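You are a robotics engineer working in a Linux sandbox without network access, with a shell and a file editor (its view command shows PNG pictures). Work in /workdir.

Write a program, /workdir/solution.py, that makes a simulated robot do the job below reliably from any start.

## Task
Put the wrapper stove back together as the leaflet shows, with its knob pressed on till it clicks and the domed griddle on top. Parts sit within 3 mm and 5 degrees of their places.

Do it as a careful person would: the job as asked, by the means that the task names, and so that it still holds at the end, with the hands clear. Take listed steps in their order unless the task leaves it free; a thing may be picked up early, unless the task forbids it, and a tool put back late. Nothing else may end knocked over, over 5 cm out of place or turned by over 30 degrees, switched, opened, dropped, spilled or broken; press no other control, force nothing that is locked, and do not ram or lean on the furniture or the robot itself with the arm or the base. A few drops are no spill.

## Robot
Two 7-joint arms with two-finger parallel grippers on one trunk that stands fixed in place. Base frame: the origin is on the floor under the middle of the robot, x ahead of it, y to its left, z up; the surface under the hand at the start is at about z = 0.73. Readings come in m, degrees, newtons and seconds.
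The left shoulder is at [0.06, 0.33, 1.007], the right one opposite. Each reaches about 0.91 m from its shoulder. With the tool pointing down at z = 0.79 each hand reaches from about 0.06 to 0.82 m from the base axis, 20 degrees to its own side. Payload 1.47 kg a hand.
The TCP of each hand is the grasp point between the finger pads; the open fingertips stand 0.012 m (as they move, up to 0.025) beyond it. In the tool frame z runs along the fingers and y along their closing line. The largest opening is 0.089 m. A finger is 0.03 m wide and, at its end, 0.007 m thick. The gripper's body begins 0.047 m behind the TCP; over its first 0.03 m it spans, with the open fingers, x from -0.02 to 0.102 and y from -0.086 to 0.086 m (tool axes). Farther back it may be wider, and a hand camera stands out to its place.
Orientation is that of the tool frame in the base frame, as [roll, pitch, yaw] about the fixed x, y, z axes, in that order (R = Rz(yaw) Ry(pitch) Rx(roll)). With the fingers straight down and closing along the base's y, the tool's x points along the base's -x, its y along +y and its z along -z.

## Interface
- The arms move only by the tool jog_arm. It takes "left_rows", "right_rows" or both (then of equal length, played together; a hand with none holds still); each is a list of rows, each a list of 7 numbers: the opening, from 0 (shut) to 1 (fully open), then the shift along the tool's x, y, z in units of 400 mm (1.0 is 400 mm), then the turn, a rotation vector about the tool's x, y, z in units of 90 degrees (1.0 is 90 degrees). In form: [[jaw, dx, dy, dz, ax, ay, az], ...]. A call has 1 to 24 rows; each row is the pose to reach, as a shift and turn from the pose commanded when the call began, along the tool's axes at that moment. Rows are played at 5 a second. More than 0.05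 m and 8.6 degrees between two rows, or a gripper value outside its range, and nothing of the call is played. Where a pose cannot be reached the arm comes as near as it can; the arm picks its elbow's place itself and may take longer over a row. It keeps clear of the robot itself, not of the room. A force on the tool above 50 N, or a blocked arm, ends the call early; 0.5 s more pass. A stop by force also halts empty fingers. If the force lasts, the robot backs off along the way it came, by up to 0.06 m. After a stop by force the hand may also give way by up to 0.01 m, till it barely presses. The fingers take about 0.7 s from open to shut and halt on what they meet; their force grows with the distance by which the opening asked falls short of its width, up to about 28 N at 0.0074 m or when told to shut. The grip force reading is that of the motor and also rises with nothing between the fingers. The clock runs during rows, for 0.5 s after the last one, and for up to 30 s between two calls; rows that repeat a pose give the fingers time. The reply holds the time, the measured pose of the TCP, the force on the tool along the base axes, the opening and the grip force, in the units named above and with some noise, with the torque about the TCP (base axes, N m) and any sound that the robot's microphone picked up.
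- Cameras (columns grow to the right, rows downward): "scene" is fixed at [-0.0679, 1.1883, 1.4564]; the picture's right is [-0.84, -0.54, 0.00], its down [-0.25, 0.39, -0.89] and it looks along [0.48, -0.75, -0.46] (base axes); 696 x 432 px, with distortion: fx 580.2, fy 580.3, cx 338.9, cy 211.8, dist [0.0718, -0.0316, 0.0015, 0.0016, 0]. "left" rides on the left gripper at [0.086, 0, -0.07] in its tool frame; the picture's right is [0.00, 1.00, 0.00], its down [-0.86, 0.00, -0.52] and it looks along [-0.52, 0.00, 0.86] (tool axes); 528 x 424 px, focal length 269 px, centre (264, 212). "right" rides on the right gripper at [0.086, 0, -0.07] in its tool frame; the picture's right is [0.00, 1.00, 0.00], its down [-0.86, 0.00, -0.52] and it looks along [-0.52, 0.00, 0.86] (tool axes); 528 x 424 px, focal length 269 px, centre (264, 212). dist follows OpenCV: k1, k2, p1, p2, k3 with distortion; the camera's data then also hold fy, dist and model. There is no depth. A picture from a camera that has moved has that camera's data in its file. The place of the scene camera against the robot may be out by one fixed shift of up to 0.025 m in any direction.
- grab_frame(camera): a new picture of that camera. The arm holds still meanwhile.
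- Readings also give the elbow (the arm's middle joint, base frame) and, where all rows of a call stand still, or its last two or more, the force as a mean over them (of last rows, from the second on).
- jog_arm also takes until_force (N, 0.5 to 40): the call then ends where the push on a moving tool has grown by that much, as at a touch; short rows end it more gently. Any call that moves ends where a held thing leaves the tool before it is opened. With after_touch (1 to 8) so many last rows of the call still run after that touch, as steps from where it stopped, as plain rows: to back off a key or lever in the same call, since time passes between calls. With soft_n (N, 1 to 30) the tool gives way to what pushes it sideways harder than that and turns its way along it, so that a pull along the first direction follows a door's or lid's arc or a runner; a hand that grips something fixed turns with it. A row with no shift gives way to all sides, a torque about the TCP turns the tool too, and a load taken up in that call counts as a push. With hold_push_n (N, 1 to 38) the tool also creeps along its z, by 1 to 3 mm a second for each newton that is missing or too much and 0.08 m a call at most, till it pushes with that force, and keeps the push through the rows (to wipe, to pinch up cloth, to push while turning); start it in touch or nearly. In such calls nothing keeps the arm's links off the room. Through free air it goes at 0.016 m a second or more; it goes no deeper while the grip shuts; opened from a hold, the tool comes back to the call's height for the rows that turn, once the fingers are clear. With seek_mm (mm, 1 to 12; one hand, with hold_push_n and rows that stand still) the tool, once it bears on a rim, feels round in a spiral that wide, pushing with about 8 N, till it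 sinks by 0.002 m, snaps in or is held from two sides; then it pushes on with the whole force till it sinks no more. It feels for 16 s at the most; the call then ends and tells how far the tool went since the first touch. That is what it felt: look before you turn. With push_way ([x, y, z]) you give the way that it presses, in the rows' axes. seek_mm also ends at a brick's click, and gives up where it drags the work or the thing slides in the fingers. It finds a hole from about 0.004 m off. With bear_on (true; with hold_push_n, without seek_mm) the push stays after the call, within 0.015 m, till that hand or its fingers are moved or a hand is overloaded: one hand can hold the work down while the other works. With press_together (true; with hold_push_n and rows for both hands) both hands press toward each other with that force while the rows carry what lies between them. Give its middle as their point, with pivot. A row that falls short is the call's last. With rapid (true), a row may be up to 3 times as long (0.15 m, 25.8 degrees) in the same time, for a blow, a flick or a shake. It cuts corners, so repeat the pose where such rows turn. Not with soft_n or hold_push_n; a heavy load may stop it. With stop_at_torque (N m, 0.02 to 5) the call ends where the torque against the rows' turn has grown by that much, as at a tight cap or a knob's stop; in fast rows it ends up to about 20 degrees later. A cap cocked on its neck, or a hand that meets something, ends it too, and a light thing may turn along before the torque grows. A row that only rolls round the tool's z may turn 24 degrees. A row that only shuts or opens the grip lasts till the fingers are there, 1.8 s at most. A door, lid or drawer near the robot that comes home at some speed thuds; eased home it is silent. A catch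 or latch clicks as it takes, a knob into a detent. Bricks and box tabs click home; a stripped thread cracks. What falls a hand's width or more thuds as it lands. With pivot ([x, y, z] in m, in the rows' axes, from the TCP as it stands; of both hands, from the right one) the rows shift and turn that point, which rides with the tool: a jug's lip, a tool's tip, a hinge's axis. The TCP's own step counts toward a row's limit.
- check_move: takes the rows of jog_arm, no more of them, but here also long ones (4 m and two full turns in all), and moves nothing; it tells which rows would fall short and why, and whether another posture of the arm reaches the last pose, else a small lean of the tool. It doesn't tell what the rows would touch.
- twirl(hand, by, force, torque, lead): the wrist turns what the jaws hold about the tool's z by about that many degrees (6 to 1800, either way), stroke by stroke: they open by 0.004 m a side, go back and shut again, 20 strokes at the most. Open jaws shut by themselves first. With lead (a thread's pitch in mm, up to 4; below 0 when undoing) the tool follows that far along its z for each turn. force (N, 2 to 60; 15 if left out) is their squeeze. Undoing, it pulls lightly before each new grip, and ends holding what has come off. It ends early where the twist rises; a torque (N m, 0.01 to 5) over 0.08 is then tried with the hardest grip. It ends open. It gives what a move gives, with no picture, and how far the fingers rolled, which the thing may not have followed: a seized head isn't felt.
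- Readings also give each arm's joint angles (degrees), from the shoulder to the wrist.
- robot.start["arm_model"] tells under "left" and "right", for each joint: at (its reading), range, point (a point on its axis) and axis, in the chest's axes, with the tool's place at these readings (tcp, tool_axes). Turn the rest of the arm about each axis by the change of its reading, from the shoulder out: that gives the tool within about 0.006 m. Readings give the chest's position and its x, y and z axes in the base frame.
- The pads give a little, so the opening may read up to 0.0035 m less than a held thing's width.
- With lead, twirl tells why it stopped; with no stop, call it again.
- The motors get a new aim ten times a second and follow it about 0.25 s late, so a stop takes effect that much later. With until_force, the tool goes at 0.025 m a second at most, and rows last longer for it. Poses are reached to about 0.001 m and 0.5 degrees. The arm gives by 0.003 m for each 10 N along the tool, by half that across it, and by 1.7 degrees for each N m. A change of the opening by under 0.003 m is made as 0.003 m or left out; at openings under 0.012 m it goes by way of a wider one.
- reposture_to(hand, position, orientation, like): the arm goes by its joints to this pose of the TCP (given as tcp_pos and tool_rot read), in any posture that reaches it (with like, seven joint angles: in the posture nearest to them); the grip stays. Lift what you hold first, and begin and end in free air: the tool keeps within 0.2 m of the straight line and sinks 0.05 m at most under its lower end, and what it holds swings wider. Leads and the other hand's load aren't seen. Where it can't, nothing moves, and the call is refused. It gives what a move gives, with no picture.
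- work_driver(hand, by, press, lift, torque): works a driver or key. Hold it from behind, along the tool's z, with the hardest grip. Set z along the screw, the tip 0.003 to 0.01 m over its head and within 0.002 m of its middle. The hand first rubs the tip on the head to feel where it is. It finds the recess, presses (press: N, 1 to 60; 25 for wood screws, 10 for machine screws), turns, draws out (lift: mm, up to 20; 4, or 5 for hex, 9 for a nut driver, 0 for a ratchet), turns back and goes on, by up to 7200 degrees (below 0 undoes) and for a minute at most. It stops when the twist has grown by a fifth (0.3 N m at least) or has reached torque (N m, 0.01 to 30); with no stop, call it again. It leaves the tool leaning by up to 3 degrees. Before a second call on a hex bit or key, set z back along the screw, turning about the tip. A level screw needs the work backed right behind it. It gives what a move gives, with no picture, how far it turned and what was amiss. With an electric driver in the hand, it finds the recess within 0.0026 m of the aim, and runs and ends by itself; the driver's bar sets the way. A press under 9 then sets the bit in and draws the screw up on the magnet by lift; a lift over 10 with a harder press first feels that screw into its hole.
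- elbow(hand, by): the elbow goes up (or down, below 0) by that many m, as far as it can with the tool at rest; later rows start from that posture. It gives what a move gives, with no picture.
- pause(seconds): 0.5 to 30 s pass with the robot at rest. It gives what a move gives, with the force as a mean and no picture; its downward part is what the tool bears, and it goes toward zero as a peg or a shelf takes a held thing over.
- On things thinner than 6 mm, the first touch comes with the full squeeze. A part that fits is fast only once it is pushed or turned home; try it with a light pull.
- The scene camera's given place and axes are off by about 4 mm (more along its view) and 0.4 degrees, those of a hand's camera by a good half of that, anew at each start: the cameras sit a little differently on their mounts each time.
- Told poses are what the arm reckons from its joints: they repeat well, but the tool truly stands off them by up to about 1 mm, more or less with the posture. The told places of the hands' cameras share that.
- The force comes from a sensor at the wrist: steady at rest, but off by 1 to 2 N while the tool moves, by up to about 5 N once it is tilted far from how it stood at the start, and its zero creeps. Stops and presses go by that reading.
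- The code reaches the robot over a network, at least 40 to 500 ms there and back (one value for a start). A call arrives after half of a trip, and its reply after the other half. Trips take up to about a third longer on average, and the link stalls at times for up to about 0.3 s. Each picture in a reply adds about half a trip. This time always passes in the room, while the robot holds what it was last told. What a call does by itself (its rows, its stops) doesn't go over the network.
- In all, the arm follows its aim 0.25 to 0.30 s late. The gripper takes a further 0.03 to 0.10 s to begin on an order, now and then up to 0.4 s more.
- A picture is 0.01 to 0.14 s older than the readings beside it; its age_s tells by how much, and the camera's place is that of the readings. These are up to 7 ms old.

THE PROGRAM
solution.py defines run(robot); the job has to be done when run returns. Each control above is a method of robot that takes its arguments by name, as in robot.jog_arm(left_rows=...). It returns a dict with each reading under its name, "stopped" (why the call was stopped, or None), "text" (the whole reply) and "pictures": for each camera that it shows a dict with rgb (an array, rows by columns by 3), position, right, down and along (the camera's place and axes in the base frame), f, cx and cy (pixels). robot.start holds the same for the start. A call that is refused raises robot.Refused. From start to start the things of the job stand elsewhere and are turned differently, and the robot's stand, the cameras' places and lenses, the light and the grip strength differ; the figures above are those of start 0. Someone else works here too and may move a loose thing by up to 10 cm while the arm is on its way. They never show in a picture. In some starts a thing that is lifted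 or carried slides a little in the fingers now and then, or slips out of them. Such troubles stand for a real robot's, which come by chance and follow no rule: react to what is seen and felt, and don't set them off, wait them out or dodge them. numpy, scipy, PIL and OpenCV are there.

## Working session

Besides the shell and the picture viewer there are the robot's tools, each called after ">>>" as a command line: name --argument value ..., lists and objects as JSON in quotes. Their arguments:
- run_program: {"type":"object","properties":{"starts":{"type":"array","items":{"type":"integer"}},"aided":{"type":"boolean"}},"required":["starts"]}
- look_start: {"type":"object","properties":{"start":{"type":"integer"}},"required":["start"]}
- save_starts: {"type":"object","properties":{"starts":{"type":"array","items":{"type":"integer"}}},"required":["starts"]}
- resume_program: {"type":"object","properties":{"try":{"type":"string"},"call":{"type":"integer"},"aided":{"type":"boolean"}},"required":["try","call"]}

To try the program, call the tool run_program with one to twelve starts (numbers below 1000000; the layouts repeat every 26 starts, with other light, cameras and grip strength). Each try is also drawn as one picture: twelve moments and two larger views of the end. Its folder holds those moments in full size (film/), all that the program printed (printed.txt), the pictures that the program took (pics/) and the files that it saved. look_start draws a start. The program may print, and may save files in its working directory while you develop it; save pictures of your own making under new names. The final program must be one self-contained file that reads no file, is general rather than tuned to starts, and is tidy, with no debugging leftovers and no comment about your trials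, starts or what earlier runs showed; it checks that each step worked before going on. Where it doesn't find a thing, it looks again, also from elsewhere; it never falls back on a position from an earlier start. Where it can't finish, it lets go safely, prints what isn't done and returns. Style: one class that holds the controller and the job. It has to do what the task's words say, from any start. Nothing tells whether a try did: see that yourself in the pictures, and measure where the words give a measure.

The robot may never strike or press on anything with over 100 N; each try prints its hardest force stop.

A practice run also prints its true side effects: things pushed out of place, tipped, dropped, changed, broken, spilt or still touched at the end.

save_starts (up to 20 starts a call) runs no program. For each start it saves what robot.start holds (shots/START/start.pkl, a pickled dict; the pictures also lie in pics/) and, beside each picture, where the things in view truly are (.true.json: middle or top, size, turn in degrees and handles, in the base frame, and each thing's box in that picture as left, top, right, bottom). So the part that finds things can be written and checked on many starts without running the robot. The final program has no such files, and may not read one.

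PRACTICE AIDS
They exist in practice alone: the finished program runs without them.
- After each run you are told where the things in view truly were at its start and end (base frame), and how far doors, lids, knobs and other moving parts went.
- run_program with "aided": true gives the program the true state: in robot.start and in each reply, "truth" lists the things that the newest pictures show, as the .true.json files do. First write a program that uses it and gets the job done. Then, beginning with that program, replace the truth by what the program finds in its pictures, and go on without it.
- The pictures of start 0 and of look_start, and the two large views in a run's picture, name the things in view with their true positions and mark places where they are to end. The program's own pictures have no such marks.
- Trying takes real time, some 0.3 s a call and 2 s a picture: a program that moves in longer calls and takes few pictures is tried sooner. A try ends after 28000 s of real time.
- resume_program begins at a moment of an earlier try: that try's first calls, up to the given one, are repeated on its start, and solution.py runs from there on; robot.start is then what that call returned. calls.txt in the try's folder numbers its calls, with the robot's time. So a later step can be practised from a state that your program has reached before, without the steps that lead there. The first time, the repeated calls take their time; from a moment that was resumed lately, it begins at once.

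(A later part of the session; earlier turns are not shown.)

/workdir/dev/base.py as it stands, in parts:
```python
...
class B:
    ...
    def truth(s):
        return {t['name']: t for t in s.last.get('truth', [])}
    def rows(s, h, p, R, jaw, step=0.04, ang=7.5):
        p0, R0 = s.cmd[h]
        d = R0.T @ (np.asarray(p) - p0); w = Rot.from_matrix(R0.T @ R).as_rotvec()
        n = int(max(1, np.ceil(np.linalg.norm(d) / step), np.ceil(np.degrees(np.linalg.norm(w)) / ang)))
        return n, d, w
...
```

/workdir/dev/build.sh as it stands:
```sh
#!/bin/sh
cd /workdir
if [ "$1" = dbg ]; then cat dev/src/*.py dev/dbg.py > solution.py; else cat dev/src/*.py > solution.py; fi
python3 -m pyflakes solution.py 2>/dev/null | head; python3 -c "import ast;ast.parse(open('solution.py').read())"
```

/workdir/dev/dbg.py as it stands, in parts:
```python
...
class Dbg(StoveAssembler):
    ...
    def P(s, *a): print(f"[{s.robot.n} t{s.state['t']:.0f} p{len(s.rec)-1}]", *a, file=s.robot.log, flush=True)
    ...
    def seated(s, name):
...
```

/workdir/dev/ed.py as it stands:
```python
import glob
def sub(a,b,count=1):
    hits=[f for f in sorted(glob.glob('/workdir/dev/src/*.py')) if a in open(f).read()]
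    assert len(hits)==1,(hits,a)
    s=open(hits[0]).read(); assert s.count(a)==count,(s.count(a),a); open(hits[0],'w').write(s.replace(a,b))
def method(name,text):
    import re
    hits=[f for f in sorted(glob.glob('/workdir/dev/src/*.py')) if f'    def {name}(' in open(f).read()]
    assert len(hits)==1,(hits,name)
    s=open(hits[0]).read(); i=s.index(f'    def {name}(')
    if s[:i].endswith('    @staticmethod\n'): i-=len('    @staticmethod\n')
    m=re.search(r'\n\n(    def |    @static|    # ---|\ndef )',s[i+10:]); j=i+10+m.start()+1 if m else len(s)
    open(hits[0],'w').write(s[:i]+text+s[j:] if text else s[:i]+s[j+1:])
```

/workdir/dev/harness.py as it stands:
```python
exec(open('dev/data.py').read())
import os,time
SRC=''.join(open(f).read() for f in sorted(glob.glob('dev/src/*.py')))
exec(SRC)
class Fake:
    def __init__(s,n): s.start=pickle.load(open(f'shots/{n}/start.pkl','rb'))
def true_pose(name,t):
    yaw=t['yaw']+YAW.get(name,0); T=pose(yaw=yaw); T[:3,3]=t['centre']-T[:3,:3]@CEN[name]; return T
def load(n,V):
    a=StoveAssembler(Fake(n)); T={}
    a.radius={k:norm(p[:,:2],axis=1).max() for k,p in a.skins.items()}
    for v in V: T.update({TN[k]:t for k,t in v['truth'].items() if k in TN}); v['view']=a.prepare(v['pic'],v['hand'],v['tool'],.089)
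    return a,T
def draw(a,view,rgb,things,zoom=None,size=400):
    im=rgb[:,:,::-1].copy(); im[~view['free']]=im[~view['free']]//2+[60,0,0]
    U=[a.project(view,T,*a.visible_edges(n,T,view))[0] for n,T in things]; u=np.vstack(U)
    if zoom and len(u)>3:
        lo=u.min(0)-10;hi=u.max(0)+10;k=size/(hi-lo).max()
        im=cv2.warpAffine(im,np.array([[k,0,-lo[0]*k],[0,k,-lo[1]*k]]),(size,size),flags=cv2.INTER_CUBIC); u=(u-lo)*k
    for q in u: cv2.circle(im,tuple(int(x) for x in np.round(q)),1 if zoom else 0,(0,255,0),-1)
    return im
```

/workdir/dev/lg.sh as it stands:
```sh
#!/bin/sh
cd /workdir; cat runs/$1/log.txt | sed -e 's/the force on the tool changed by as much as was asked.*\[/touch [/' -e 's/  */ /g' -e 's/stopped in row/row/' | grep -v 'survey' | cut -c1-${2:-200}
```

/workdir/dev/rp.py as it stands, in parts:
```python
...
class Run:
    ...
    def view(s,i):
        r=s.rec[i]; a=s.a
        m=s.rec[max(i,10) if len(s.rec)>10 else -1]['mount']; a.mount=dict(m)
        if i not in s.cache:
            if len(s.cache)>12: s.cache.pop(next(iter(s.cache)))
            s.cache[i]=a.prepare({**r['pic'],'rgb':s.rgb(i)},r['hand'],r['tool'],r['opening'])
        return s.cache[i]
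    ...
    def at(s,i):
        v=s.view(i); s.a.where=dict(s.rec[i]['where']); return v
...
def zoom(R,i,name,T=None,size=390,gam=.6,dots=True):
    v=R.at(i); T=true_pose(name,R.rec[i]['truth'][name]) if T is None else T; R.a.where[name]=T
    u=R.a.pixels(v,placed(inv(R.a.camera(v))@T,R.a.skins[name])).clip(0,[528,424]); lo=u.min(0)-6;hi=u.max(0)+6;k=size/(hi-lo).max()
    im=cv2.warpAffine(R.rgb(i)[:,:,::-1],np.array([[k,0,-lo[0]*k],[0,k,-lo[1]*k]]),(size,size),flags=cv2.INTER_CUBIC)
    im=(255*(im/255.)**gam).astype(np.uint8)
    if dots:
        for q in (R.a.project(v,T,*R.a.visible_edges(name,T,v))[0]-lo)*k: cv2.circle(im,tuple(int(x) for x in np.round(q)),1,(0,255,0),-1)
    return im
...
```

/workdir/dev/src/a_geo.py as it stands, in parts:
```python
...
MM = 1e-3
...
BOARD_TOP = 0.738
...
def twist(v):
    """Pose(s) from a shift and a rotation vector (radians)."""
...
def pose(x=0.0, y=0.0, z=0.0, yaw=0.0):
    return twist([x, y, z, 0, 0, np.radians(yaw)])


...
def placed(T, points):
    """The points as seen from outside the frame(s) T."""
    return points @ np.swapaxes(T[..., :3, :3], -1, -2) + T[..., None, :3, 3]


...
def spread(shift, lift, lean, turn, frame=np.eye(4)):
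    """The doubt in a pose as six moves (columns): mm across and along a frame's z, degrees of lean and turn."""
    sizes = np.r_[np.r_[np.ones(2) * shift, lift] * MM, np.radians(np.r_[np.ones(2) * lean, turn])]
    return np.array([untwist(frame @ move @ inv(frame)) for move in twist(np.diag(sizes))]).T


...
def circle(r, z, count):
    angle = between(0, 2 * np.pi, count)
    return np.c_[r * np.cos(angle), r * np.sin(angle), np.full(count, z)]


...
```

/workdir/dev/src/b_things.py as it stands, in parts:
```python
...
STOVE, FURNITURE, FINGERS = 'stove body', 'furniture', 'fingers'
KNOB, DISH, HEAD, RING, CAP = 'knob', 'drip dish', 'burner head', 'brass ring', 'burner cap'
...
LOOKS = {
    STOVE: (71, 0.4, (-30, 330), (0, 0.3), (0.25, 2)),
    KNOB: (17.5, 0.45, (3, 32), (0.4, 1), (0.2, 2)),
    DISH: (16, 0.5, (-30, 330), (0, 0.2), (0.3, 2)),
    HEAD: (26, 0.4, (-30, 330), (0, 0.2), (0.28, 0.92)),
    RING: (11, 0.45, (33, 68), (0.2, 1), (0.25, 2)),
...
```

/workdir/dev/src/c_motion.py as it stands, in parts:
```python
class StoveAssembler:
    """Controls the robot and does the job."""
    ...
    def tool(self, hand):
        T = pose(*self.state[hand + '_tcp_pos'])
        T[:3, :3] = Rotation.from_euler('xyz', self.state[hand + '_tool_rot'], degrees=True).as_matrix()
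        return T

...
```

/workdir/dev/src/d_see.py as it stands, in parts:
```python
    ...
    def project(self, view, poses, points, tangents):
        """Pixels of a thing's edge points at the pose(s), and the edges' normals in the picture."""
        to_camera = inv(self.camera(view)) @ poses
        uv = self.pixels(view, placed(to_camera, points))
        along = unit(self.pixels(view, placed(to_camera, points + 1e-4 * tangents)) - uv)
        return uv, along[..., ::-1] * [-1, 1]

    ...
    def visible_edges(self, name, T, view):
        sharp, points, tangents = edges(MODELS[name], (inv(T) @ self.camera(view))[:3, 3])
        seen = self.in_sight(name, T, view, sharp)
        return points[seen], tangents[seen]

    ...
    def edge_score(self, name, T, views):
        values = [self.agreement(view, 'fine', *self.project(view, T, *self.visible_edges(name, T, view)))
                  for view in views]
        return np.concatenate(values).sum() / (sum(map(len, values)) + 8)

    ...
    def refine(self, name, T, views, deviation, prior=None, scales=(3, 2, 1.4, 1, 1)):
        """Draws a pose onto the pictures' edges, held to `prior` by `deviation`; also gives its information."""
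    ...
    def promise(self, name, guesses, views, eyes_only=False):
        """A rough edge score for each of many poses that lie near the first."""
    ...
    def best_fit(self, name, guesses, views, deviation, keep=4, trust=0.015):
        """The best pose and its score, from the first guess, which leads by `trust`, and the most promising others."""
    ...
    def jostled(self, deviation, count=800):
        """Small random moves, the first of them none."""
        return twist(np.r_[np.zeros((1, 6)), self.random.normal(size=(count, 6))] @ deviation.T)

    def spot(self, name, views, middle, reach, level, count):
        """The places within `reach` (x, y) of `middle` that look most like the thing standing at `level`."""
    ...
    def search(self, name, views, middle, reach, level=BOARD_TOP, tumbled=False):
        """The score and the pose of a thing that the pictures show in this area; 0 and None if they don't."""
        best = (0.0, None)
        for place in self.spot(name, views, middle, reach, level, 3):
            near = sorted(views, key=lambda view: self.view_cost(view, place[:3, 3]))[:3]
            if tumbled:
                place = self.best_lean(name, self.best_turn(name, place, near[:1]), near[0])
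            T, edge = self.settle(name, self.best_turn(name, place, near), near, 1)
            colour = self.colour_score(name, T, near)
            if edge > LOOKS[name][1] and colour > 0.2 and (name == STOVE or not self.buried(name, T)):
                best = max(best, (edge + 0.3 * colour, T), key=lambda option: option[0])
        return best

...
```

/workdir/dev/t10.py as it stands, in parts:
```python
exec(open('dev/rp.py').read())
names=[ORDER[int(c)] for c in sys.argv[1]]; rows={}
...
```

```bash
cd /workdir && cat > /tmp/t.py <<'E'
exec(open('dev/rp.py').read())
R=Run('019_start8'); a=R.a; a.handled={HEAD}; name=HEAD
Tt=[e for e in R.ev if e[0]=='see' and e[2]==43][0][5]; print((Tt@pose(z=.02))[:3,3]*1e3, a.skins[HEAD][:,2].mean())
for i in (25,42,43):
    v=R.at(i); a.where.pop(HEAD,None); T2,_=a.refine(HEAD,Tt,[v],spread(2,2,2,2)); print(i,'true',a.edge_score(HEAD,T2,[v]),a.promise(HEAD,T2[None],[v]))
    for z in (.069,.1):
        print('  spot',z,[(p[:3,3]*1e3).round().tolist() for p in a.spot(HEAD,[v],(.64,-.01),(.13,.13),BOARD_TOP+z,6)])
    for s in (1,2,3):
        print('  jost',s,np.percentile(a.promise(HEAD,T2@a.jostled(spread(s*.5,s*2,s*3,s*5,pose(z=.02)),200),[v]),[25,50,75]).round(2).tolist())
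E
(ulimit -v 3000000; timeout 550 python3 /tmp/t.py)
```

```text
[641.7 -25.2 841.1] 0.016616819012797077
25 true 0.5138321411027156 [0.3]
  spot 0.069 [[590.0, -28.0, 807.0], [636.0, 30.0, 807.0], [610.0, 4.0, 807.0], [636.0, 64.0, 807.0], [616.0, -14.0, 807.0], [648.0, 20.0, 807.0]]
  spot 0.1 [[592.0, -2.0, 838.0], [590.0, 14.0, 838.0], [584.0, -18.0, 838.0], [606.0, 4.0, 838.0], [616.0, 28.0, 838.0], [574.0, -6.0, 838.0]]
  jost 1 [0.09, 0.14, 0.19]
  jost 2 [0.0, 0.05, 0.1]
  jost 3 [-0.01, 0.02, 0.07]
42 true 0.6761978959422413 [0.4]
  spot 0.069 [[646.0, -22.0, 807.0], [634.0, -32.0, 807.0], [534.0, -24.0, 807.0], [656.0, -10.0, 807.0], [586.0, 38.0, 807.0], [542.0, 16.0, 807.0]]
  spot 0.1 [[640.0, -36.0, 838.0], [622.0, -42.0, 838.0], [580.0, 18.0, 838.0], [554.0, 18.0, 838.0], [516.0, -12.0, 838.0], [544.0, -36.0, 838.0]]
  jost 1 [0.28, 0.31, 0.34]
  jost 2 [0.21, 0.24, 0.27]
  jost 3 [0.16, 0.19, 0.23]
43 true 0.6673338249286332 [0.4]
  spot 0.069 [[640.0, -28.0, 807.0], [650.0, -16.0, 807.0], [548.0, -90.0, 807.0], [622.0, 62.0, 807.0], [636.0, -10.0, 807.0], [600.0, 10.0, 807.0]]
  spot 0.1 [[644.0, -26.0, 838.0], [562.0, -82.0, 838.0], [624.0, 48.0, 838.0], [560.0, -20.0, 838.0], [570.0, -42.0, 838.0], [574.0, -26.0, 838.0]]
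  jost 1 [0.3, 0.32, 0.34]
  jost 2 [0.21, 0.25, 0.28]
  jost 3 [0.16, 0.2, 0.24]
```

```bash
cd /workdir && cat > /tmp/e.py <<'E'
import sys; sys.path.insert(0,'dev')
from ed import *
method('best_lean','''    def evidence(self, name, T, view, score):
        """A mean edge score weighed by the number of edge points, to compare poses that show more or fewer."""
        return score * np.sqrt(len(self.visible_edges(name, T, view)[0]))

    def best_lean(self, name, place, view):
        """A part leant over and shifted to where it fits a picture best; a small one may lie any way up."""
        steps = np.arange(-12, 13, 2) * MM
        shifts = np.array([pose(x, y) for x, y in sorted(product(steps, steps), key=norm)])
        heart, k = pose(z=min(LOOKS[name][0] * MM, self.skins[name][:, 2].mean())), np.arange(110)
        leans = 2 * np.arcsin(np.minimum(np.sqrt(k) * 2.3 * MM / max(self.foot[name], 0.024), 1))
        turns = twist(np.c_[np.zeros((len(k), 3)), leans * np.cos(2.4 * k), leans * np.sin(2.4 * k), 0 * k])
        guesses = []
        for fan in shifts @ (place @ heart @ turns @ inv(heart))[:, None]:
            promise = self.promise(name, fan, [view])
            guesses.append((self.evidence(name, fan[0], view, promise.max()), fan[[promise.argmax()]]))
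        fits = [self.best_fit(name, guess, [view], spread(6, 10, 10, 3), 0)
                for _, guess in sorted(guesses, key=lambda guess: guess[0])[-16:]]
        return max(fits, key=lambda fit: self.evidence(name, fit[0], view, fit[1]))[0]

    def unexplained(self, view):
        """A picture without the edges that belong to the stove and the parts on it."""
        keep = np.ones(view['free'].shape, np.float32)
        for name in [STOVE, *self.mounted]:
            uv, normal = self.project(view, self.where[name], *self.visible_edges(name, self.where[name], view))
            along = normal[:, ::-1] * [-4, 4]
            cv2.polylines(keep, list(np.stack([uv - along, uv + along], 1).round().astype(np.int32)), False, 0, 3)
        fine = view['fine'] * keep[..., None]
        return dict(view, fine=fine, coarse=cv2.GaussianBlur(fine, (0, 0), 1.6))
''')
E
python3 /tmp/e.py; cat > /tmp/t.py <<'E'
exec(open('dev/rp.py').read())
R=Run('019_start8'); a=R.a; a.handled={HEAD}; a.mounted=[KNOB,DISH]
for ids in ([25],[42],[43],list(range(26,34))):
    V=[R.view(i) for i in ids]; R.at(ids[-1]); t=R.rec[42]['truth'][HEAD]; a.where.pop(HEAD,None); V=[a.unexplained(v) for v in V]
    for tum in (False,True):
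      for area in [((.64,-.01),(.14,.14) if len(ids)==1 else (.3,.65),BOARD_TOP)]+[((.64,-.01),(.13,.13),BOARD_TOP+z) for z in (.069,.1,.132)]:
        t0=time.time(); sc,T=a.search(HEAD,V,*area,tum)
        if sc: print(ids[0],tum,round(area[2],2),f'{sc:.2f}',err(HEAD,T,t),f'{time.time()-t0:.1f}s')
E
(ulimit -v 3000000; timeout 550 python3 /tmp/t.py)
```

```text
42 True 0.81 0.67 [   8.5   11.1  -22.8  112.3 -155.2] 13.9s
43 True 0.81 0.81 [  8.5  -7.6  -7.   -0.7 121.8] 11.7s
43 True 0.84 0.79 [ 3.4 -8.  -5.4 -0.9 76.6] 11.8s
```

```bash
cd /workdir && cat > /tmp/t.py <<'E'
exec(open('dev/rp.py').read())
R=Run('019_start8'); a=R.a; a.mounted=[KNOB,DISH]
Tt=[e for e in R.ev if e[0]=='see' and e[2]==43][0][5]; rows=[]
for i in (42,43):
    v=R.at(i); im=[zoom(R,i,HEAD,Tt,300,1,False),zoom(R,i,HEAD,Tt,300,1)]; a.where.pop(HEAD); w=a.unexplained(v)
    print(a.edge_score(HEAD,Tt,[v]),a.edge_score(HEAD,Tt,[w]))
    keep=R.rgb
    for x in (v,w):
        R.rgb=lambda i:np.dstack([(norm(x['fine'],axis=2)*255).clip(0,255).astype(np.uint8)]*3); im.append(zoom(R,i,HEAD,Tt,300,1,False))
    R.rgb=keep; rows.append(np.hstack(im))
cv2.imwrite('/tmp/v.png',np.vstack(rows))
E
python3 /tmp/t.py
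```

```text
0.682711106604592 0.4258845259199789
0.6745689297363463 0.48158496405187073
```

View /tmp/v.png

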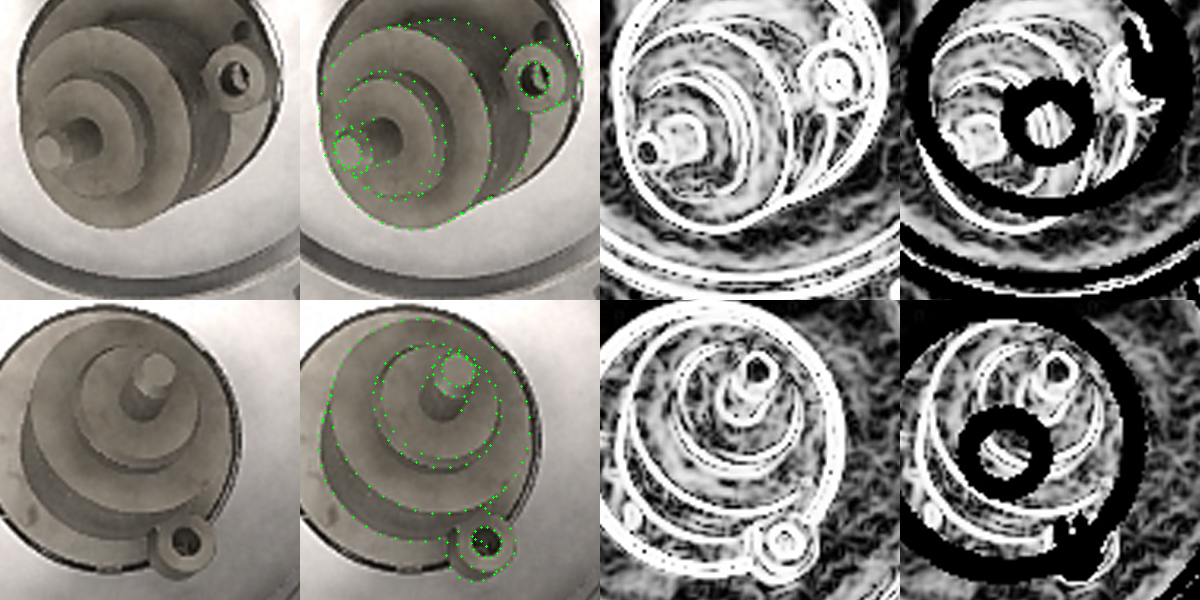

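```bash
cd /workdir && cat > /tmp/e.py <<'E'
import sys; sys.path.insert(0,'dev')
from ed import *
method('unexplained','')
sub("if edge > LOOKS[name][1] and colour > 0.2 and","if edge > LOOKS[name][1] + 0.15 * tumbled and colour > 0.2 and")
E
python3 /tmp/e.py; cat >> dev/dbg.py <<'E'
_grasp = StoveAssembler.grasp
def _g(s, name, *a):
    _grasp(s, name, *a); s.t_grasp = s.state['t']
Dbg.grasp = _g
_lg = Dbg.let_go
def _l(s):
    if s.held and s.state[s.held[1] + '_grip_width'] < 0.002:
        name, hand, grip, origin = s.held; T = s.tool(hand) @ inv(grip); s.dropped = name
        s.P('DROP', name, f"after {s.state['t'] - s.t_grasp:.1f}s moved", ((T - origin)[:3, 3] * 1e3).round(), 'at', ((inv(s.where[STOVE]) @ T)[:3, 3] * 1e3).round())
    _lg(s)
Dbg.let_go = _l
_tk = StoveAssembler.take
def _t(s, hand):
    v = _tk(s, hand); name = getattr(s, 'dropped', None)
    if name in s.robot.truth:
        t = s.robot.truth[name]; s.dropped = None; s.ev.append(('drop', name, v['id']))
        s.P('LANDED', name, (placed(inv(s.where[STOVE]), np.array([t['centre']]))[0] * 1e3).round(), 'tilt', t['tilt'])
    return v
Dbg.take = _t
E
cat > dev/sm.sh <<'E'
#!/bin/sh
cd /workdir; for d in runs/$1_start*; do echo "== $(basename $d) $(grep END $d/log.txt)"; dev/lg.sh $(basename $d) 150 | grep -E "DROP|LANDED|LETGO R|seek|seated.*False|held\?" | grep -v 'held thing left' | grep -v 'seated griddle False.*yaw -*[0-9][0-9]' | sed -e 's/^\[\([0-9]*\) t[0-9]* /[\1 /' -e 's/LETGO RuntimeError: the//' | head -${2:-12}; done
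E
chmod +x dev/sm.sh; dev/build.sh dbg
```

```text
(no output)
```

>>> run_program --starts '[17,26,28,30,31,32,35,36,37,38,41,42]' --aided true

```text
start 17: the program ran to its end; ended at 760 s after 268 calls; force stops 0; side effects: none; picture: runs/022_start17/film.png
truly, at the start (base frame, m): drip dish middle [0.425, 0.247, 0.746], turned -2.0 degrees; burner head middle [0.399, -0.141, 0.761], turned -169.0 degrees; brass flame ring middle [0.552, -0.237, 0.743], turned 13.0 degrees; burner cap middle [0.655, -0.245, 0.746], turned -156.0 degrees; red wind guard middle [0.456, 0.405, 0.756], turned 86.0 degrees; pan support middle [0.629, 0.243, 0.777], turned -92.0 degrees; domed wrapper griddle middle [0.577, -0.456, 0.752], turned -69.0 degrees; gas knob middle [0.368, -0.336, 0.746], turned 151.0 degrees; stove body middle [0.578, -0.013, 0.788], turned -90.0 degrees; white prep board middle [0.545, -0.013, 0.734], turned -90.0 degrees
truly, at the end (base frame, m): drip dish middle [0.588, -0.013, 0.812], turned -17.0 degrees; burner head middle [0.581, -0.013, 0.834], turned -90.0 degrees; brass flame ring middle [0.589, -0.012, 0.84], turned 25.0 degrees; burner cap middle [0.589, -0.013, 0.854], turned -126.0 degrees; red wind guard middle [0.588, -0.013, 0.826], turned 38.0 degrees; pan support middle [0.588, -0.012, 0.843], turned -90.0 degrees; domed wrapper griddle middle [0.589, 0.041, 0.886], turned 89.0 degrees; gas knob middle [0.49, -0.091, 0.816], turned -175.0 degrees
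The stove is put together.

start 26: the program ran to its end; ended at 708 s after 298 calls; force stops 0; side effects: none; picture: runs/022_start26/film.png
truly, at the start (base frame, m): drip dish middle [0.505, 0.244, 0.746], turned -90.0 degrees; burner head middle [0.61, -0.163, 0.761], turned 111.0 degrees; brass flame ring middle [0.441, -0.079, 0.743], turned -159.0 degrees; burner cap middle [0.508, -0.328, 0.746], turned 96.0 degrees; red wind guard middle [0.453, 0.464, 0.754], turned -112.0 degrees; pan support middle [0.748, 0.416, 0.777], turned -174.0 degrees; domed wrapper griddle middle [0.696, -0.371, 0.753], turned -173.0 degrees; gas knob middle [0.464, 0.095, 0.748], turned -29.0 degrees; stove body middle [0.628, 0.037, 0.788], turned -90.0 degrees; white prep board middle [0.595, 0.037, 0.734], turned -90.0 degrees
truly, at the end (base frame, m): drip dish middle [0.638, 0.038, 0.812], turned -105.0 degrees; burner head middle [0.631, 0.036, 0.834], turned -90.0 degrees; brass flame ring middle [0.638, 0.037, 0.84], turned -143.0 degrees; red wind guard middle [0.637, 0.038, 0.826], turned -172.0 degrees; pan support middle [0.638, 0.037, 0.843], turned 90.0 degrees; domed wrapper griddle middle [0.639, 0.089, 0.886], turned 90.0 degrees; gas knob middle [0.54, -0.041, 0.816], turned -49.0 degrees
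Starting afresh: the knob has been moved.
The stove is put together.

start 28: the program ran to its end; ended at 599 s after 255 calls; force stops 0; side effects: none; picture: runs/022_start28/film.png
truly, at the start (base frame, m): drip dish middle [0.455, 0.144, 0.746], turned -90.0 degrees; burner head middle [0.37, -0.1, 0.761], turned -67.0 degrees; brass flame ring middle [0.565, -0.248, 0.743], turned -90.0 degrees; burner cap middle [0.423, -0.268, 0.746], turned -58.0 degrees; red wind guard middle [0.418, 0.39, 0.754], turned -123.0 degrees; pan support middle [0.666, 0.278, 0.777], turned -170.0 degrees; domed wrapper griddle middle [0.609, -0.453, 0.752], turned -9.0 degrees; gas knob middle [0.389, -0.183, 0.748], turned -2.0 degrees; stove body middle [0.578, -0.063, 0.788], turned -90.0 degrees; white prep board middle [0.545, -0.063, 0.734], turned -90.0 degrees
truly, at the end (base frame, m): drip dish middle [0.588, -0.062, 0.812], turned -106.0 degrees; burner head middle [0.581, -0.063, 0.834], turned -90.0 degrees; brass flame ring middle [0.589, -0.063, 0.84], turned -75.0 degrees; burner cap middle [0.588, -0.063, 0.854], turned -43.0 degrees; red wind guard middle [0.587, -0.062, 0.826], turned -168.0 degrees; pan support middle [0.588, -0.063, 0.843], turned 90.0 degrees; domed wrapper griddle middle [0.588, -0.01, 0.886], turned 89.0 degrees; gas knob middle [0.49, -0.141, 0.816], turned -1.0 degrees
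Starting afresh: the drip dish has been moved.
The stove is put together.

start 30: the program ran to its end; ended at 748 s after 287 calls; force stops 0; side effects: none; picture: runs/022_start30/film.png
truly, at the start (base frame, m): drip dish middle [0.493, 0.108, 0.746], turned 96.0 degrees; burner head middle [0.703, -0.298, 0.761], turned -90.0 degrees; brass flame ring middle [0.598, -0.271, 0.743], turned -9.0 degrees; burner cap middle [0.624, -0.36, 0.746], turned -89.0 degrees; red wind guard middle [0.477, 0.346, 0.754], turned 100.0 degrees; pan support middle [0.655, 0.322, 0.777], turned -93.0 degrees; domed wrapper griddle middle [0.619, -0.519, 0.752], turned -164.0 degrees; gas knob middle [0.471, -0.303, 0.748], turned 25.0 degrees; stove body middle [0.628, -0.113, 0.788], turned -90.0 degrees; white prep board middle [0.595, -0.113, 0.734], turned -90.0 degrees
truly, at the end (base frame, m): drip dish middle [0.637, -0.113, 0.812], turned 66.0 degrees; burner head middle [0.631, -0.113, 0.834], turned -90.0 degrees; brass flame ring middle [0.638, -0.113, 0.84], turned 36.0 degrees; burner cap middle [0.638, -0.113, 0.854], turned -59.0 degrees; red wind guard middle [0.638, -0.113, 0.826], turned 54.0 degrees; pan support middle [0.638, -0.113, 0.843], turned -90.0 degrees; domed wrapper griddle middle [0.639, -0.06, 0.886], turned 90.0 degrees; gas knob middle [0.54, -0.191, 0.816], turned 40.0 degrees
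The stove is put together.

start 31: the program ran to its end; ended at 627 s after 246 calls; force stops 0; side effects: none; picture: runs/022_start31/film.png
truly, at the start (base frame, m): drip dish middle [0.574, 0.034, 0.746], turned 175.0 degrees; burner head middle [0.638, -0.4, 0.761], turned -179.0 degrees; brass flame ring middle [0.557, -0.391, 0.743], turned -74.0 degrees; burner cap middle [0.383, -0.352, 0.746], turned 150.0 degrees; red wind guard middle [0.446, 0.27, 0.756], turned 25.0 degrees; pan support middle [0.669, 0.242, 0.776], turned -83.0 degrees; domed wrapper griddle middle [0.58, -0.582, 0.752], turned -14.0 degrees; gas knob middle [0.385, -0.216, 0.748], turned 0.0 degrees; stove body middle [0.578, -0.163, 0.788], turned -90.0 degrees; white prep board middle [0.545, -0.163, 0.734], turned -90.0 degrees
truly, at the end (base frame, m): drip dish middle [0.588, -0.162, 0.812], turned 160.0 degrees; burner head middle [0.58, -0.163, 0.834], turned -90.0 degrees; brass flame ring middle [0.588, -0.163, 0.84], turned -41.0 degrees; burner cap middle [0.588, -0.163, 0.854], turned 165.0 degrees; red wind guard middle [0.587, -0.162, 0.826], turned -5.0 degrees; pan support middle [0.588, -0.162, 0.843], turned -90.0 degrees; domed wrapper griddle middle [0.588, -0.11, 0.886], turned 90.0 degrees; gas knob middle [0.49, -0.241, 0.816], turned -3.0 degrees; stove body middle [0.578, -0.163, 0.788], turned -90.0 degrees; white prep board middle [0.545, -0.163, 0.734], turned -90.0 degrees
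The stove is put together.

start 32: the program ran to its end; ended at 620 s after 249 calls; force stops 0; side effects: none; picture: runs/022_start32/film.png
truly, at the start (base frame, m): drip dish middle [0.455, 0.194, 0.746], turned -90.0 degrees; burner head middle [0.634, -0.206, 0.761], turned 142.0 degrees; brass flame ring middle [0.38, -0.192, 0.743], turned -62.0 degrees; burner cap middle [0.557, -0.185, 0.746], turned 102.0 degrees; red wind guard middle [0.439, 0.405, 0.756], turned 171.0 degrees; pan support middle [0.686, 0.392, 0.776], turned -6.0 degrees; domed wrapper griddle middle [0.567, -0.358, 0.752], turned 180.0 degrees; gas knob middle [0.388, -0.051, 0.748], turned -40.0 degrees; stove body middle [0.578, -0.013, 0.788], turned -90.0 degrees; white prep board middle [0.545, -0.013, 0.734], turned -90.0 degrees
truly, at the end (base frame, m): drip dish middle [0.588, -0.013, 0.812], turned -105.0 degrees; burner head middle [0.581, -0.014, 0.834], turned -91.0 degrees; brass flame ring middle [0.588, -0.014, 0.84], turned -48.0 degrees; burner cap middle [0.588, -0.014, 0.854], turned 117.0 degrees; red wind guard middle [0.588, -0.013, 0.826], turned 127.0 degrees; pan support middle [0.589, -0.013, 0.843], turned -90.0 degrees; domed wrapper griddle middle [0.589, 0.039, 0.886], turned 90.0 degrees; gas knob middle [0.49, -0.091, 0.816], turned -59.0 degrees
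The stove is put together.

start 35: the program ran to its end; ended at 655 s after 252 calls; force stops 0; side effects: none; picture: runs/022_start35/film.png
truly, at the start (base frame, m): drip dish middle [0.555, 0.094, 0.746], turned -90.0 degrees; burner head middle [0.753, -0.298, 0.761], turned -90.0 degrees; brass flame ring middle [0.652, -0.272, 0.743], turned 78.0 degrees; burner cap middle [0.483, -0.225, 0.746], turned -97.0 degrees; red wind guard middle [0.513, 0.32, 0.754], turned -83.0 degrees; pan support middle [0.799, 0.245, 0.777], turned -117.0 degrees; domed wrapper griddle middle [0.682, -0.488, 0.752], turned 82.0 degrees; gas knob middle [0.535, -0.481, 0.748], turned 71.0 degrees; stove body middle [0.678, -0.113, 0.788], turned -90.0 degrees; white prep board middle [0.645, -0.113, 0.734], turned -90.0 degrees
truly, at the end (base frame, m): drip dish middle [0.687, -0.113, 0.812], turned -105.0 degrees; burner head middle [0.681, -0.113, 0.834], turned -90.0 degrees; brass flame ring middle [0.688, -0.113, 0.84], turned 123.0 degrees; burner cap middle [0.688, -0.113, 0.854], turned -96.0 degrees; red wind guard middle [0.688, -0.113, 0.826], turned -112.0 degrees; pan support middle [0.688, -0.113, 0.843], turned -90.0 degrees; domed wrapper griddle middle [0.689, -0.06, 0.886], turned 90.0 degrees; gas knob middle [0.59, -0.191, 0.816], turned 104.0 degrees
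The stove is put together.

start 36: the program ran to its end; ended at 573 s after 244 calls; force stops 0; side effects: none; picture: runs/022_start36/film.png
truly, at the start (base frame, m): drip dish middle [0.505, 0.094, 0.746], turned -90.0 degrees; burner head middle [0.715, -0.276, 0.761], turned -142.0 degrees; brass flame ring middle [0.433, -0.24, 0.743], turned -53.0 degrees; burner cap middle [0.527, -0.258, 0.746], turned -90.0 degrees; red wind guard middle [0.466, 0.282, 0.756], turned 29.0 degrees; pan support middle [0.731, 0.265, 0.777], turned 84.0 degrees; domed wrapper griddle middle [0.656, -0.515, 0.752], turned 94.0 degrees; gas knob middle [0.434, -0.38, 0.748], turned 30.0 degrees; stove body middle [0.628, -0.113, 0.788], turned -90.0 degrees; white prep board middle [0.595, -0.113, 0.734], turned -90.0 degrees
truly, at the end (base frame, m): drip dish middle [0.638, -0.114, 0.812], turned -105.0 degrees; burner head middle [0.631, -0.113, 0.834], turned -90.0 degrees; brass flame ring middle [0.638, -0.113, 0.84], turned -39.0 degrees; burner cap middle [0.639, -0.113, 0.854], turned -75.0 degrees; red wind guard middle [0.637, -0.114, 0.826], turned 0.0 degrees; pan support middle [0.638, -0.113, 0.843], turned 90.0 degrees; domed wrapper griddle middle [0.638, -0.06, 0.886], turned 90.0 degrees; gas knob middle [0.54, -0.191, 0.816], turned 60.0 degrees
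The stove is put together.

start 37: the program ran to its end; ended at 335 s after 128 calls; force stops 0; side effects: none; picture: runs/022_start37/film.png
truly, at the start (base frame, m): drip dish middle [0.555, 0.194, 0.746], turned -90.0 degrees; burner head middle [0.78, -0.188, 0.761], turned -2.0 degrees; brass flame ring middle [0.517, -0.18, 0.743], turned -92.0 degrees; burner cap middle [0.569, -0.366, 0.746], turned -14.0 degrees; red wind guard middle [0.544, 0.372, 0.756], turned 11.0 degrees; pan support middle [0.781, 0.4, 0.775], turned 173.0 degrees; domed wrapper griddle middle [0.744, -0.331, 0.752], turned -1.0 degrees; gas knob middle [0.511, -0.065, 0.748], turned 104.0 degrees; stove body middle [0.678, -0.013, 0.788], turned -90.0 degrees; white prep board middle [0.645, -0.013, 0.734], turned -90.0 degrees
truly, at the end (base frame, m): drip dish middle [0.688, -0.013, 0.812], turned -89.0 degrees; burner head middle [0.78, -0.187, 0.761], turned -2.0 degrees; brass flame ring middle [0.517, -0.18, 0.743], turned -92.0 degrees; burner cap middle [0.569, -0.366, 0.746], turned -14.0 degrees; red wind guard middle [0.544, 0.372, 0.756], turned 11.0 degrees; pan support middle [0.782, 0.4, 0.775], turned 173.0 degrees; domed wrapper griddle middle [0.745, -0.331, 0.752], turned -1.0 degrees; gas knob middle [0.59, -0.091, 0.816], turned 88.0 degrees
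Starting afresh: the left arm was held up: stopped in row 6 (left hand): the held thing left the tool; the commanded pose is now the measured one.
Starting afresh: the left camera cannot be brought over [ 0.8 -0.2  0.8].
Starting afresh: the left camera cannot be brought over [ 0.8 -0.2  0.8].
Starting afresh: the left camera cannot be brought over [ 0.8 -0.2  0.8].
Starting afresh: the left camera cannot be brought over [ 0.8 -0.2  0.8].
Starting afresh: the left camera cannot be brought over [ 0.8 -0.2  0.8].
Starting afresh: the left camera cannot be brought over [ 0.8 -0.2  0.8].
Giving up: the left camera cannot be brought over [ 0.8 -0.2  0.8]. Not in place: burner head, brass ring, burner cap, wind guard, pan support, griddle.

start 38: the program ran to its end; ended at 773 s after 320 calls; force stops 0; side effects: none; picture: runs/022_start38/film.png
truly, at the start (base frame, m): drip dish middle [0.505, 0.094, 0.746], turned -90.0 degrees; burner head middle [0.703, -0.298, 0.761], turned -90.0 degrees; brass flame ring middle [0.609, -0.265, 0.743], turned -1.0 degrees; burner cap middle [0.434, -0.394, 0.746], turned -19.0 degrees; red wind guard middle [0.497, 0.259, 0.756], turned -90.0 degrees; pan support middle [0.713, 0.263, 0.777], turned -108.0 degrees; domed wrapper griddle middle [0.667, -0.549, 0.752], turned -150.0 degrees; gas knob middle [0.45, -0.243, 0.748], turned -140.0 degrees; stove body middle [0.628, -0.113, 0.788], turned -90.0 degrees; white prep board middle [0.595, -0.113, 0.734], turned -90.0 degrees
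truly, at the end (base frame, m): drip dish middle [0.638, -0.113, 0.812], turned -106.0 degrees; burner head middle [0.631, -0.113, 0.834], turned -90.0 degrees; brass flame ring middle [0.638, -0.112, 0.84], turned 43.0 degrees; burner cap middle [0.638, -0.113, 0.854], turned 11.0 degrees; red wind guard middle [0.637, -0.113, 0.826], turned -119.0 degrees; pan support middle [0.638, -0.113, 0.843], turned -90.0 degrees; domed wrapper griddle middle [0.638, -0.06, 0.886], turned 89.0 degrees; gas knob middle [0.54, -0.191, 0.816], turned -117.0 degrees
Starting afresh: the knob has been moved.
The stove is put together.

start 41: the program ran to its end; ended at 654 s after 284 calls; force stops 0; side effects: none; picture: runs/022_start41/film.png
truly, at the start (base frame, m): drip dish middle [0.575, 0.204, 0.746], turned -89.0 degrees; burner head middle [0.753, -0.198, 0.761], turned -90.0 degrees; brass flame ring middle [0.679, -0.163, 0.743], turned 177.0 degrees; burner cap middle [0.478, -0.04, 0.746], turned -177.0 degrees; red wind guard middle [0.514, 0.382, 0.756], turned 60.0 degrees; pan support middle [0.745, 0.401, 0.777], turned 14.0 degrees; domed wrapper griddle middle [0.611, -0.4, 0.752], turned 128.0 degrees; gas knob middle [0.507, -0.145, 0.748], turned 127.0 degrees; stove body middle [0.678, -0.013, 0.788], turned -90.0 degrees; white prep board middle [0.645, -0.013, 0.734], turned -90.0 degrees
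truly, at the end (base frame, m): drip dish middle [0.688, -0.012, 0.812], turned -105.0 degrees; red wind guard middle [0.687, -0.013, 0.826], turned 16.0 degrees; pan support middle [0.688, -0.013, 0.843], turned -90.0 degrees; domed wrapper griddle middle [0.689, 0.039, 0.886], turned 90.0 degrees; gas knob middle [0.59, -0.091, 0.816], turned 141.0 degrees
Starting afresh: the knob has been moved.
The stove is put together.

start 42: the program ran to its end; ended at 708 s after 268 calls; force stops 0; side effects: none; picture: runs/022_start42/film.png
truly, at the start (base frame, m): drip dish middle [0.455, 0.094, 0.746], turned -90.0 degrees; burner head middle [0.4, -0.219, 0.761], turned -88.0 degrees; brass flame ring middle [0.668, -0.417, 0.743], turned -81.0 degrees; burner cap middle [0.448, -0.279, 0.746], turned -1.0 degrees; red wind guard middle [0.443, 0.293, 0.756], turned 56.0 degrees; pan support middle [0.684, 0.298, 0.776], turned 26.0 degrees; domed wrapper griddle middle [0.477, -0.51, 0.752], turned -70.0 degrees; gas knob middle [0.379, -0.128, 0.748], turned -125.0 degrees; stove body middle [0.578, -0.113, 0.788], turned -90.0 degrees; white prep board middle [0.545, -0.113, 0.734], turned -90.0 degrees
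truly, at the end (base frame, m): drip dish middle [0.589, -0.113, 0.812], turned -106.0 degrees; burner head middle [0.581, -0.113, 0.834], turned -90.0 degrees; brass flame ring middle [0.589, -0.112, 0.84], turned -51.0 degrees; burner cap middle [0.589, -0.113, 0.854], turned 15.0 degrees; red wind guard middle [0.588, -0.113, 0.826], turned 27.0 degrees; pan support middle [0.588, -0.112, 0.843], turned -90.0 degrees; domed wrapper griddle middle [0.589, -0.06, 0.886], turned 89.0 degrees; gas knob middle [0.49, -0.191, 0.816], turned -141.0 degrees
The stove is put together.
```

```bash
cd /workdir; dev/sm.sh 022 7; dev/lg.sh 022_start30 150 | grep -E 'CARRY|DRAG' | tail -4; dev/lg.sh 022_start38 150 | grep -E 'CARRY|DRAG' | tail -4
```

```text
== 022_start17 [268 t760 p61] END 144.2432589
== 022_start26 [298 t708 p68] END 139.091284609
[37 p11]  knob has been moved
[41 p12] seek knob True [ 0.1 -0.7 0. 0. 0. ]
[243 p57] seek griddle True [-1.5 -0.2 -1.1 -4. 1.1]
== 022_start28 [255 t599 p61] END 135.040620015
[74 p17]  drip dish has been moved
[78 p18] seek drip dish True [0.1 0.4 0.1 0. 0. ]
== 022_start30 [287 t748 p66] END 142.215627713
[113 p26] seated burner head False [-0.2 0.4 0.4] tilt 0.0 yaw 146.5 TRUE off [-0.5 -0. 0.4 -0. -0. ]
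[135 p31] seated burner head False [0.6 0.2 0.5] tilt 0.0 yaw -144.0 TRUE off [ 13.5 5. 0.4 -0. -144. ]
== 022_start31 [246 t627 p56] END 123.857990573
== 022_start32 [249 t620 p56] END 126.974789506
== 022_start35 [252 t655 p58] END 124.397077326
== 022_start36 [244 t573 p57] END 123.242586685
== 022_start37 [128 t335 p25] END 66.783382352
[82 p17] DROP drip dish after 4.6s moved [ 17. -26. 112.] at [-116. 182. 113.]
[86 p18] LANDED drip dish [-132. 210. 8.] tilt 0
[86 p18] seek drip dish True [-0.1 -0.7 0.1 0. 0. ]
[112 p25]  left camera cannot be brought over [ 0.8 -0.2 0.8]
[114 p25]  left camera cannot be brought over [ 0.8 -0.2 0.8]
[116 p25]  left camera cannot be brought over [ 0.8 -0.2 0.8]
[118 p25]  left camera cannot be brought over [ 0.8 -0.2 0.8]
== 022_start38 [320 t773 p78] END 152.206150377
[35 p11]  knob has been moved
[39 p12] seek knob True [0.1 0.6 0. 0. 0. ]
[126 p31] seated burner head False [ 0.4 -0.8 0.5] tilt 0.0 yaw -138.7 TRUE off [ 0.5 -1. 0.4 -0. -0. ]
[151 p38] seated burner head False [-0.1 0.4 0.6] tilt 0.0 yaw 155.8 TRUE off [ 14.5 -2. 0.4 -0. 156. ]
== 022_start41 [284 t654 p66] END 134.475699286
[35 p11]  knob has been moved
[39 p12] seek knob True [-0.4 0.5 0.1 0. 0. ]
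== 022_start42 [268 t708 p62] END 151.837054565
[184 t461 p44] CARRY burner cap right yaw 180>-150 pitch 0 [ 624. -360. 738.] > [ 637. -113. 846.]
[212 t528 p50] CARRY wind guard left yaw -75>-120 pitch 0 [476. 345. 735.] > [ 637. -113. 808.]
[237 t598 p56] CARRY pan support left yaw -138>-135 pitch 0 [654. 321. 738.] > [ 637. -113. 804.]
[264 t685 p62] CARRY griddle right yaw -74>-180 pitch 8 [ 670. -505. 738.] > [ 637. -113. 872.]
[226 t528 p57] CARRY wind guard left yaw 120>90 pitch 8 [497. 259. 738.] > [ 638. -113. 808.]
[249 t585 p63] CARRY pan support left yaw -152>-135 pitch 0 [713. 263. 738.] > [ 638. -113. 804.]
[276 t667 p69] CARRY griddle right yaw -60>-30 pitch 8 [ 713. -521. 737.] > [ 638. -113. 872.]
[296 t714 p74] CARRY griddle right yaw 151>0 pitch 8 [ 638. -113. 872.] > [ 638. -113. 872.]
```

```bash
cd /workdir && cat > /tmp/t.py <<'E'
exec(open('dev/rp.py').read())
ims=[]
for d,ids in (('022_start30',(25,26,30,31)),('022_start38',(30,31,37,38))):
    R=Run(d); a=R.a
    for i in ids:
        v=R.at(i); T=true_pose(HEAD,R.rec[i]['truth'][HEAD]); T=a.refine(HEAD,T,[v],spread(2,.3,.1,1))[0]
        fan=[T@pose(yaw=y) for y in range(0,360,10)]; pr=np.array([a.promise(HEAD,t[None],[v],True)[0] for t in fan]); fs=np.array([a.edge_score(HEAD,t,[v]) for t in fan])
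        print(d,i,f'eye true {pr[0]:.2f} other {pr[3:-2].max():.2f}@{pr[3:-2].argmax()*10+30}  fine {fs[0]:.2f} other {fs[3:-2].max():.2f}@{fs[3:-2].argmax()*10+30}')
        a.skins[HEAD]=np.r_[a.skins[HEAD],circle(.042,0,20)]; ims.append(zoom(R,i,HEAD,T,300,1,False))
cv2.imwrite('/tmp/v.png',np.vstack([np.hstack(ims[:4]),np.hstack(ims[4:])]))
E
python3 /tmp/t.py
```

```text
022_start30 25 eye true 0.20 other 0.17@330  fine 0.68 other 0.65@90
022_start30 26 eye true -0.03 other 0.13@150  fine 0.78 other 0.69@70
022_start30 30 eye true 0.27 other 0.12@170  fine 0.72 other 0.64@150
022_start30 31 eye true 0.38 other 0.12@330  fine 0.78 other 0.75@140
022_start38 30 eye true 0.19 other 0.18@330  fine 0.70 other 0.69@100
022_start38 31 eye true -0.06 other 0.15@220  fine 0.79 other 0.71@220
022_start38 37 eye true 0.16 other 0.10@260  fine 0.68 other 0.64@30
022_start38 38 eye true 0.32 other 0.13@180  fine 0.76 other 0.71@200
```

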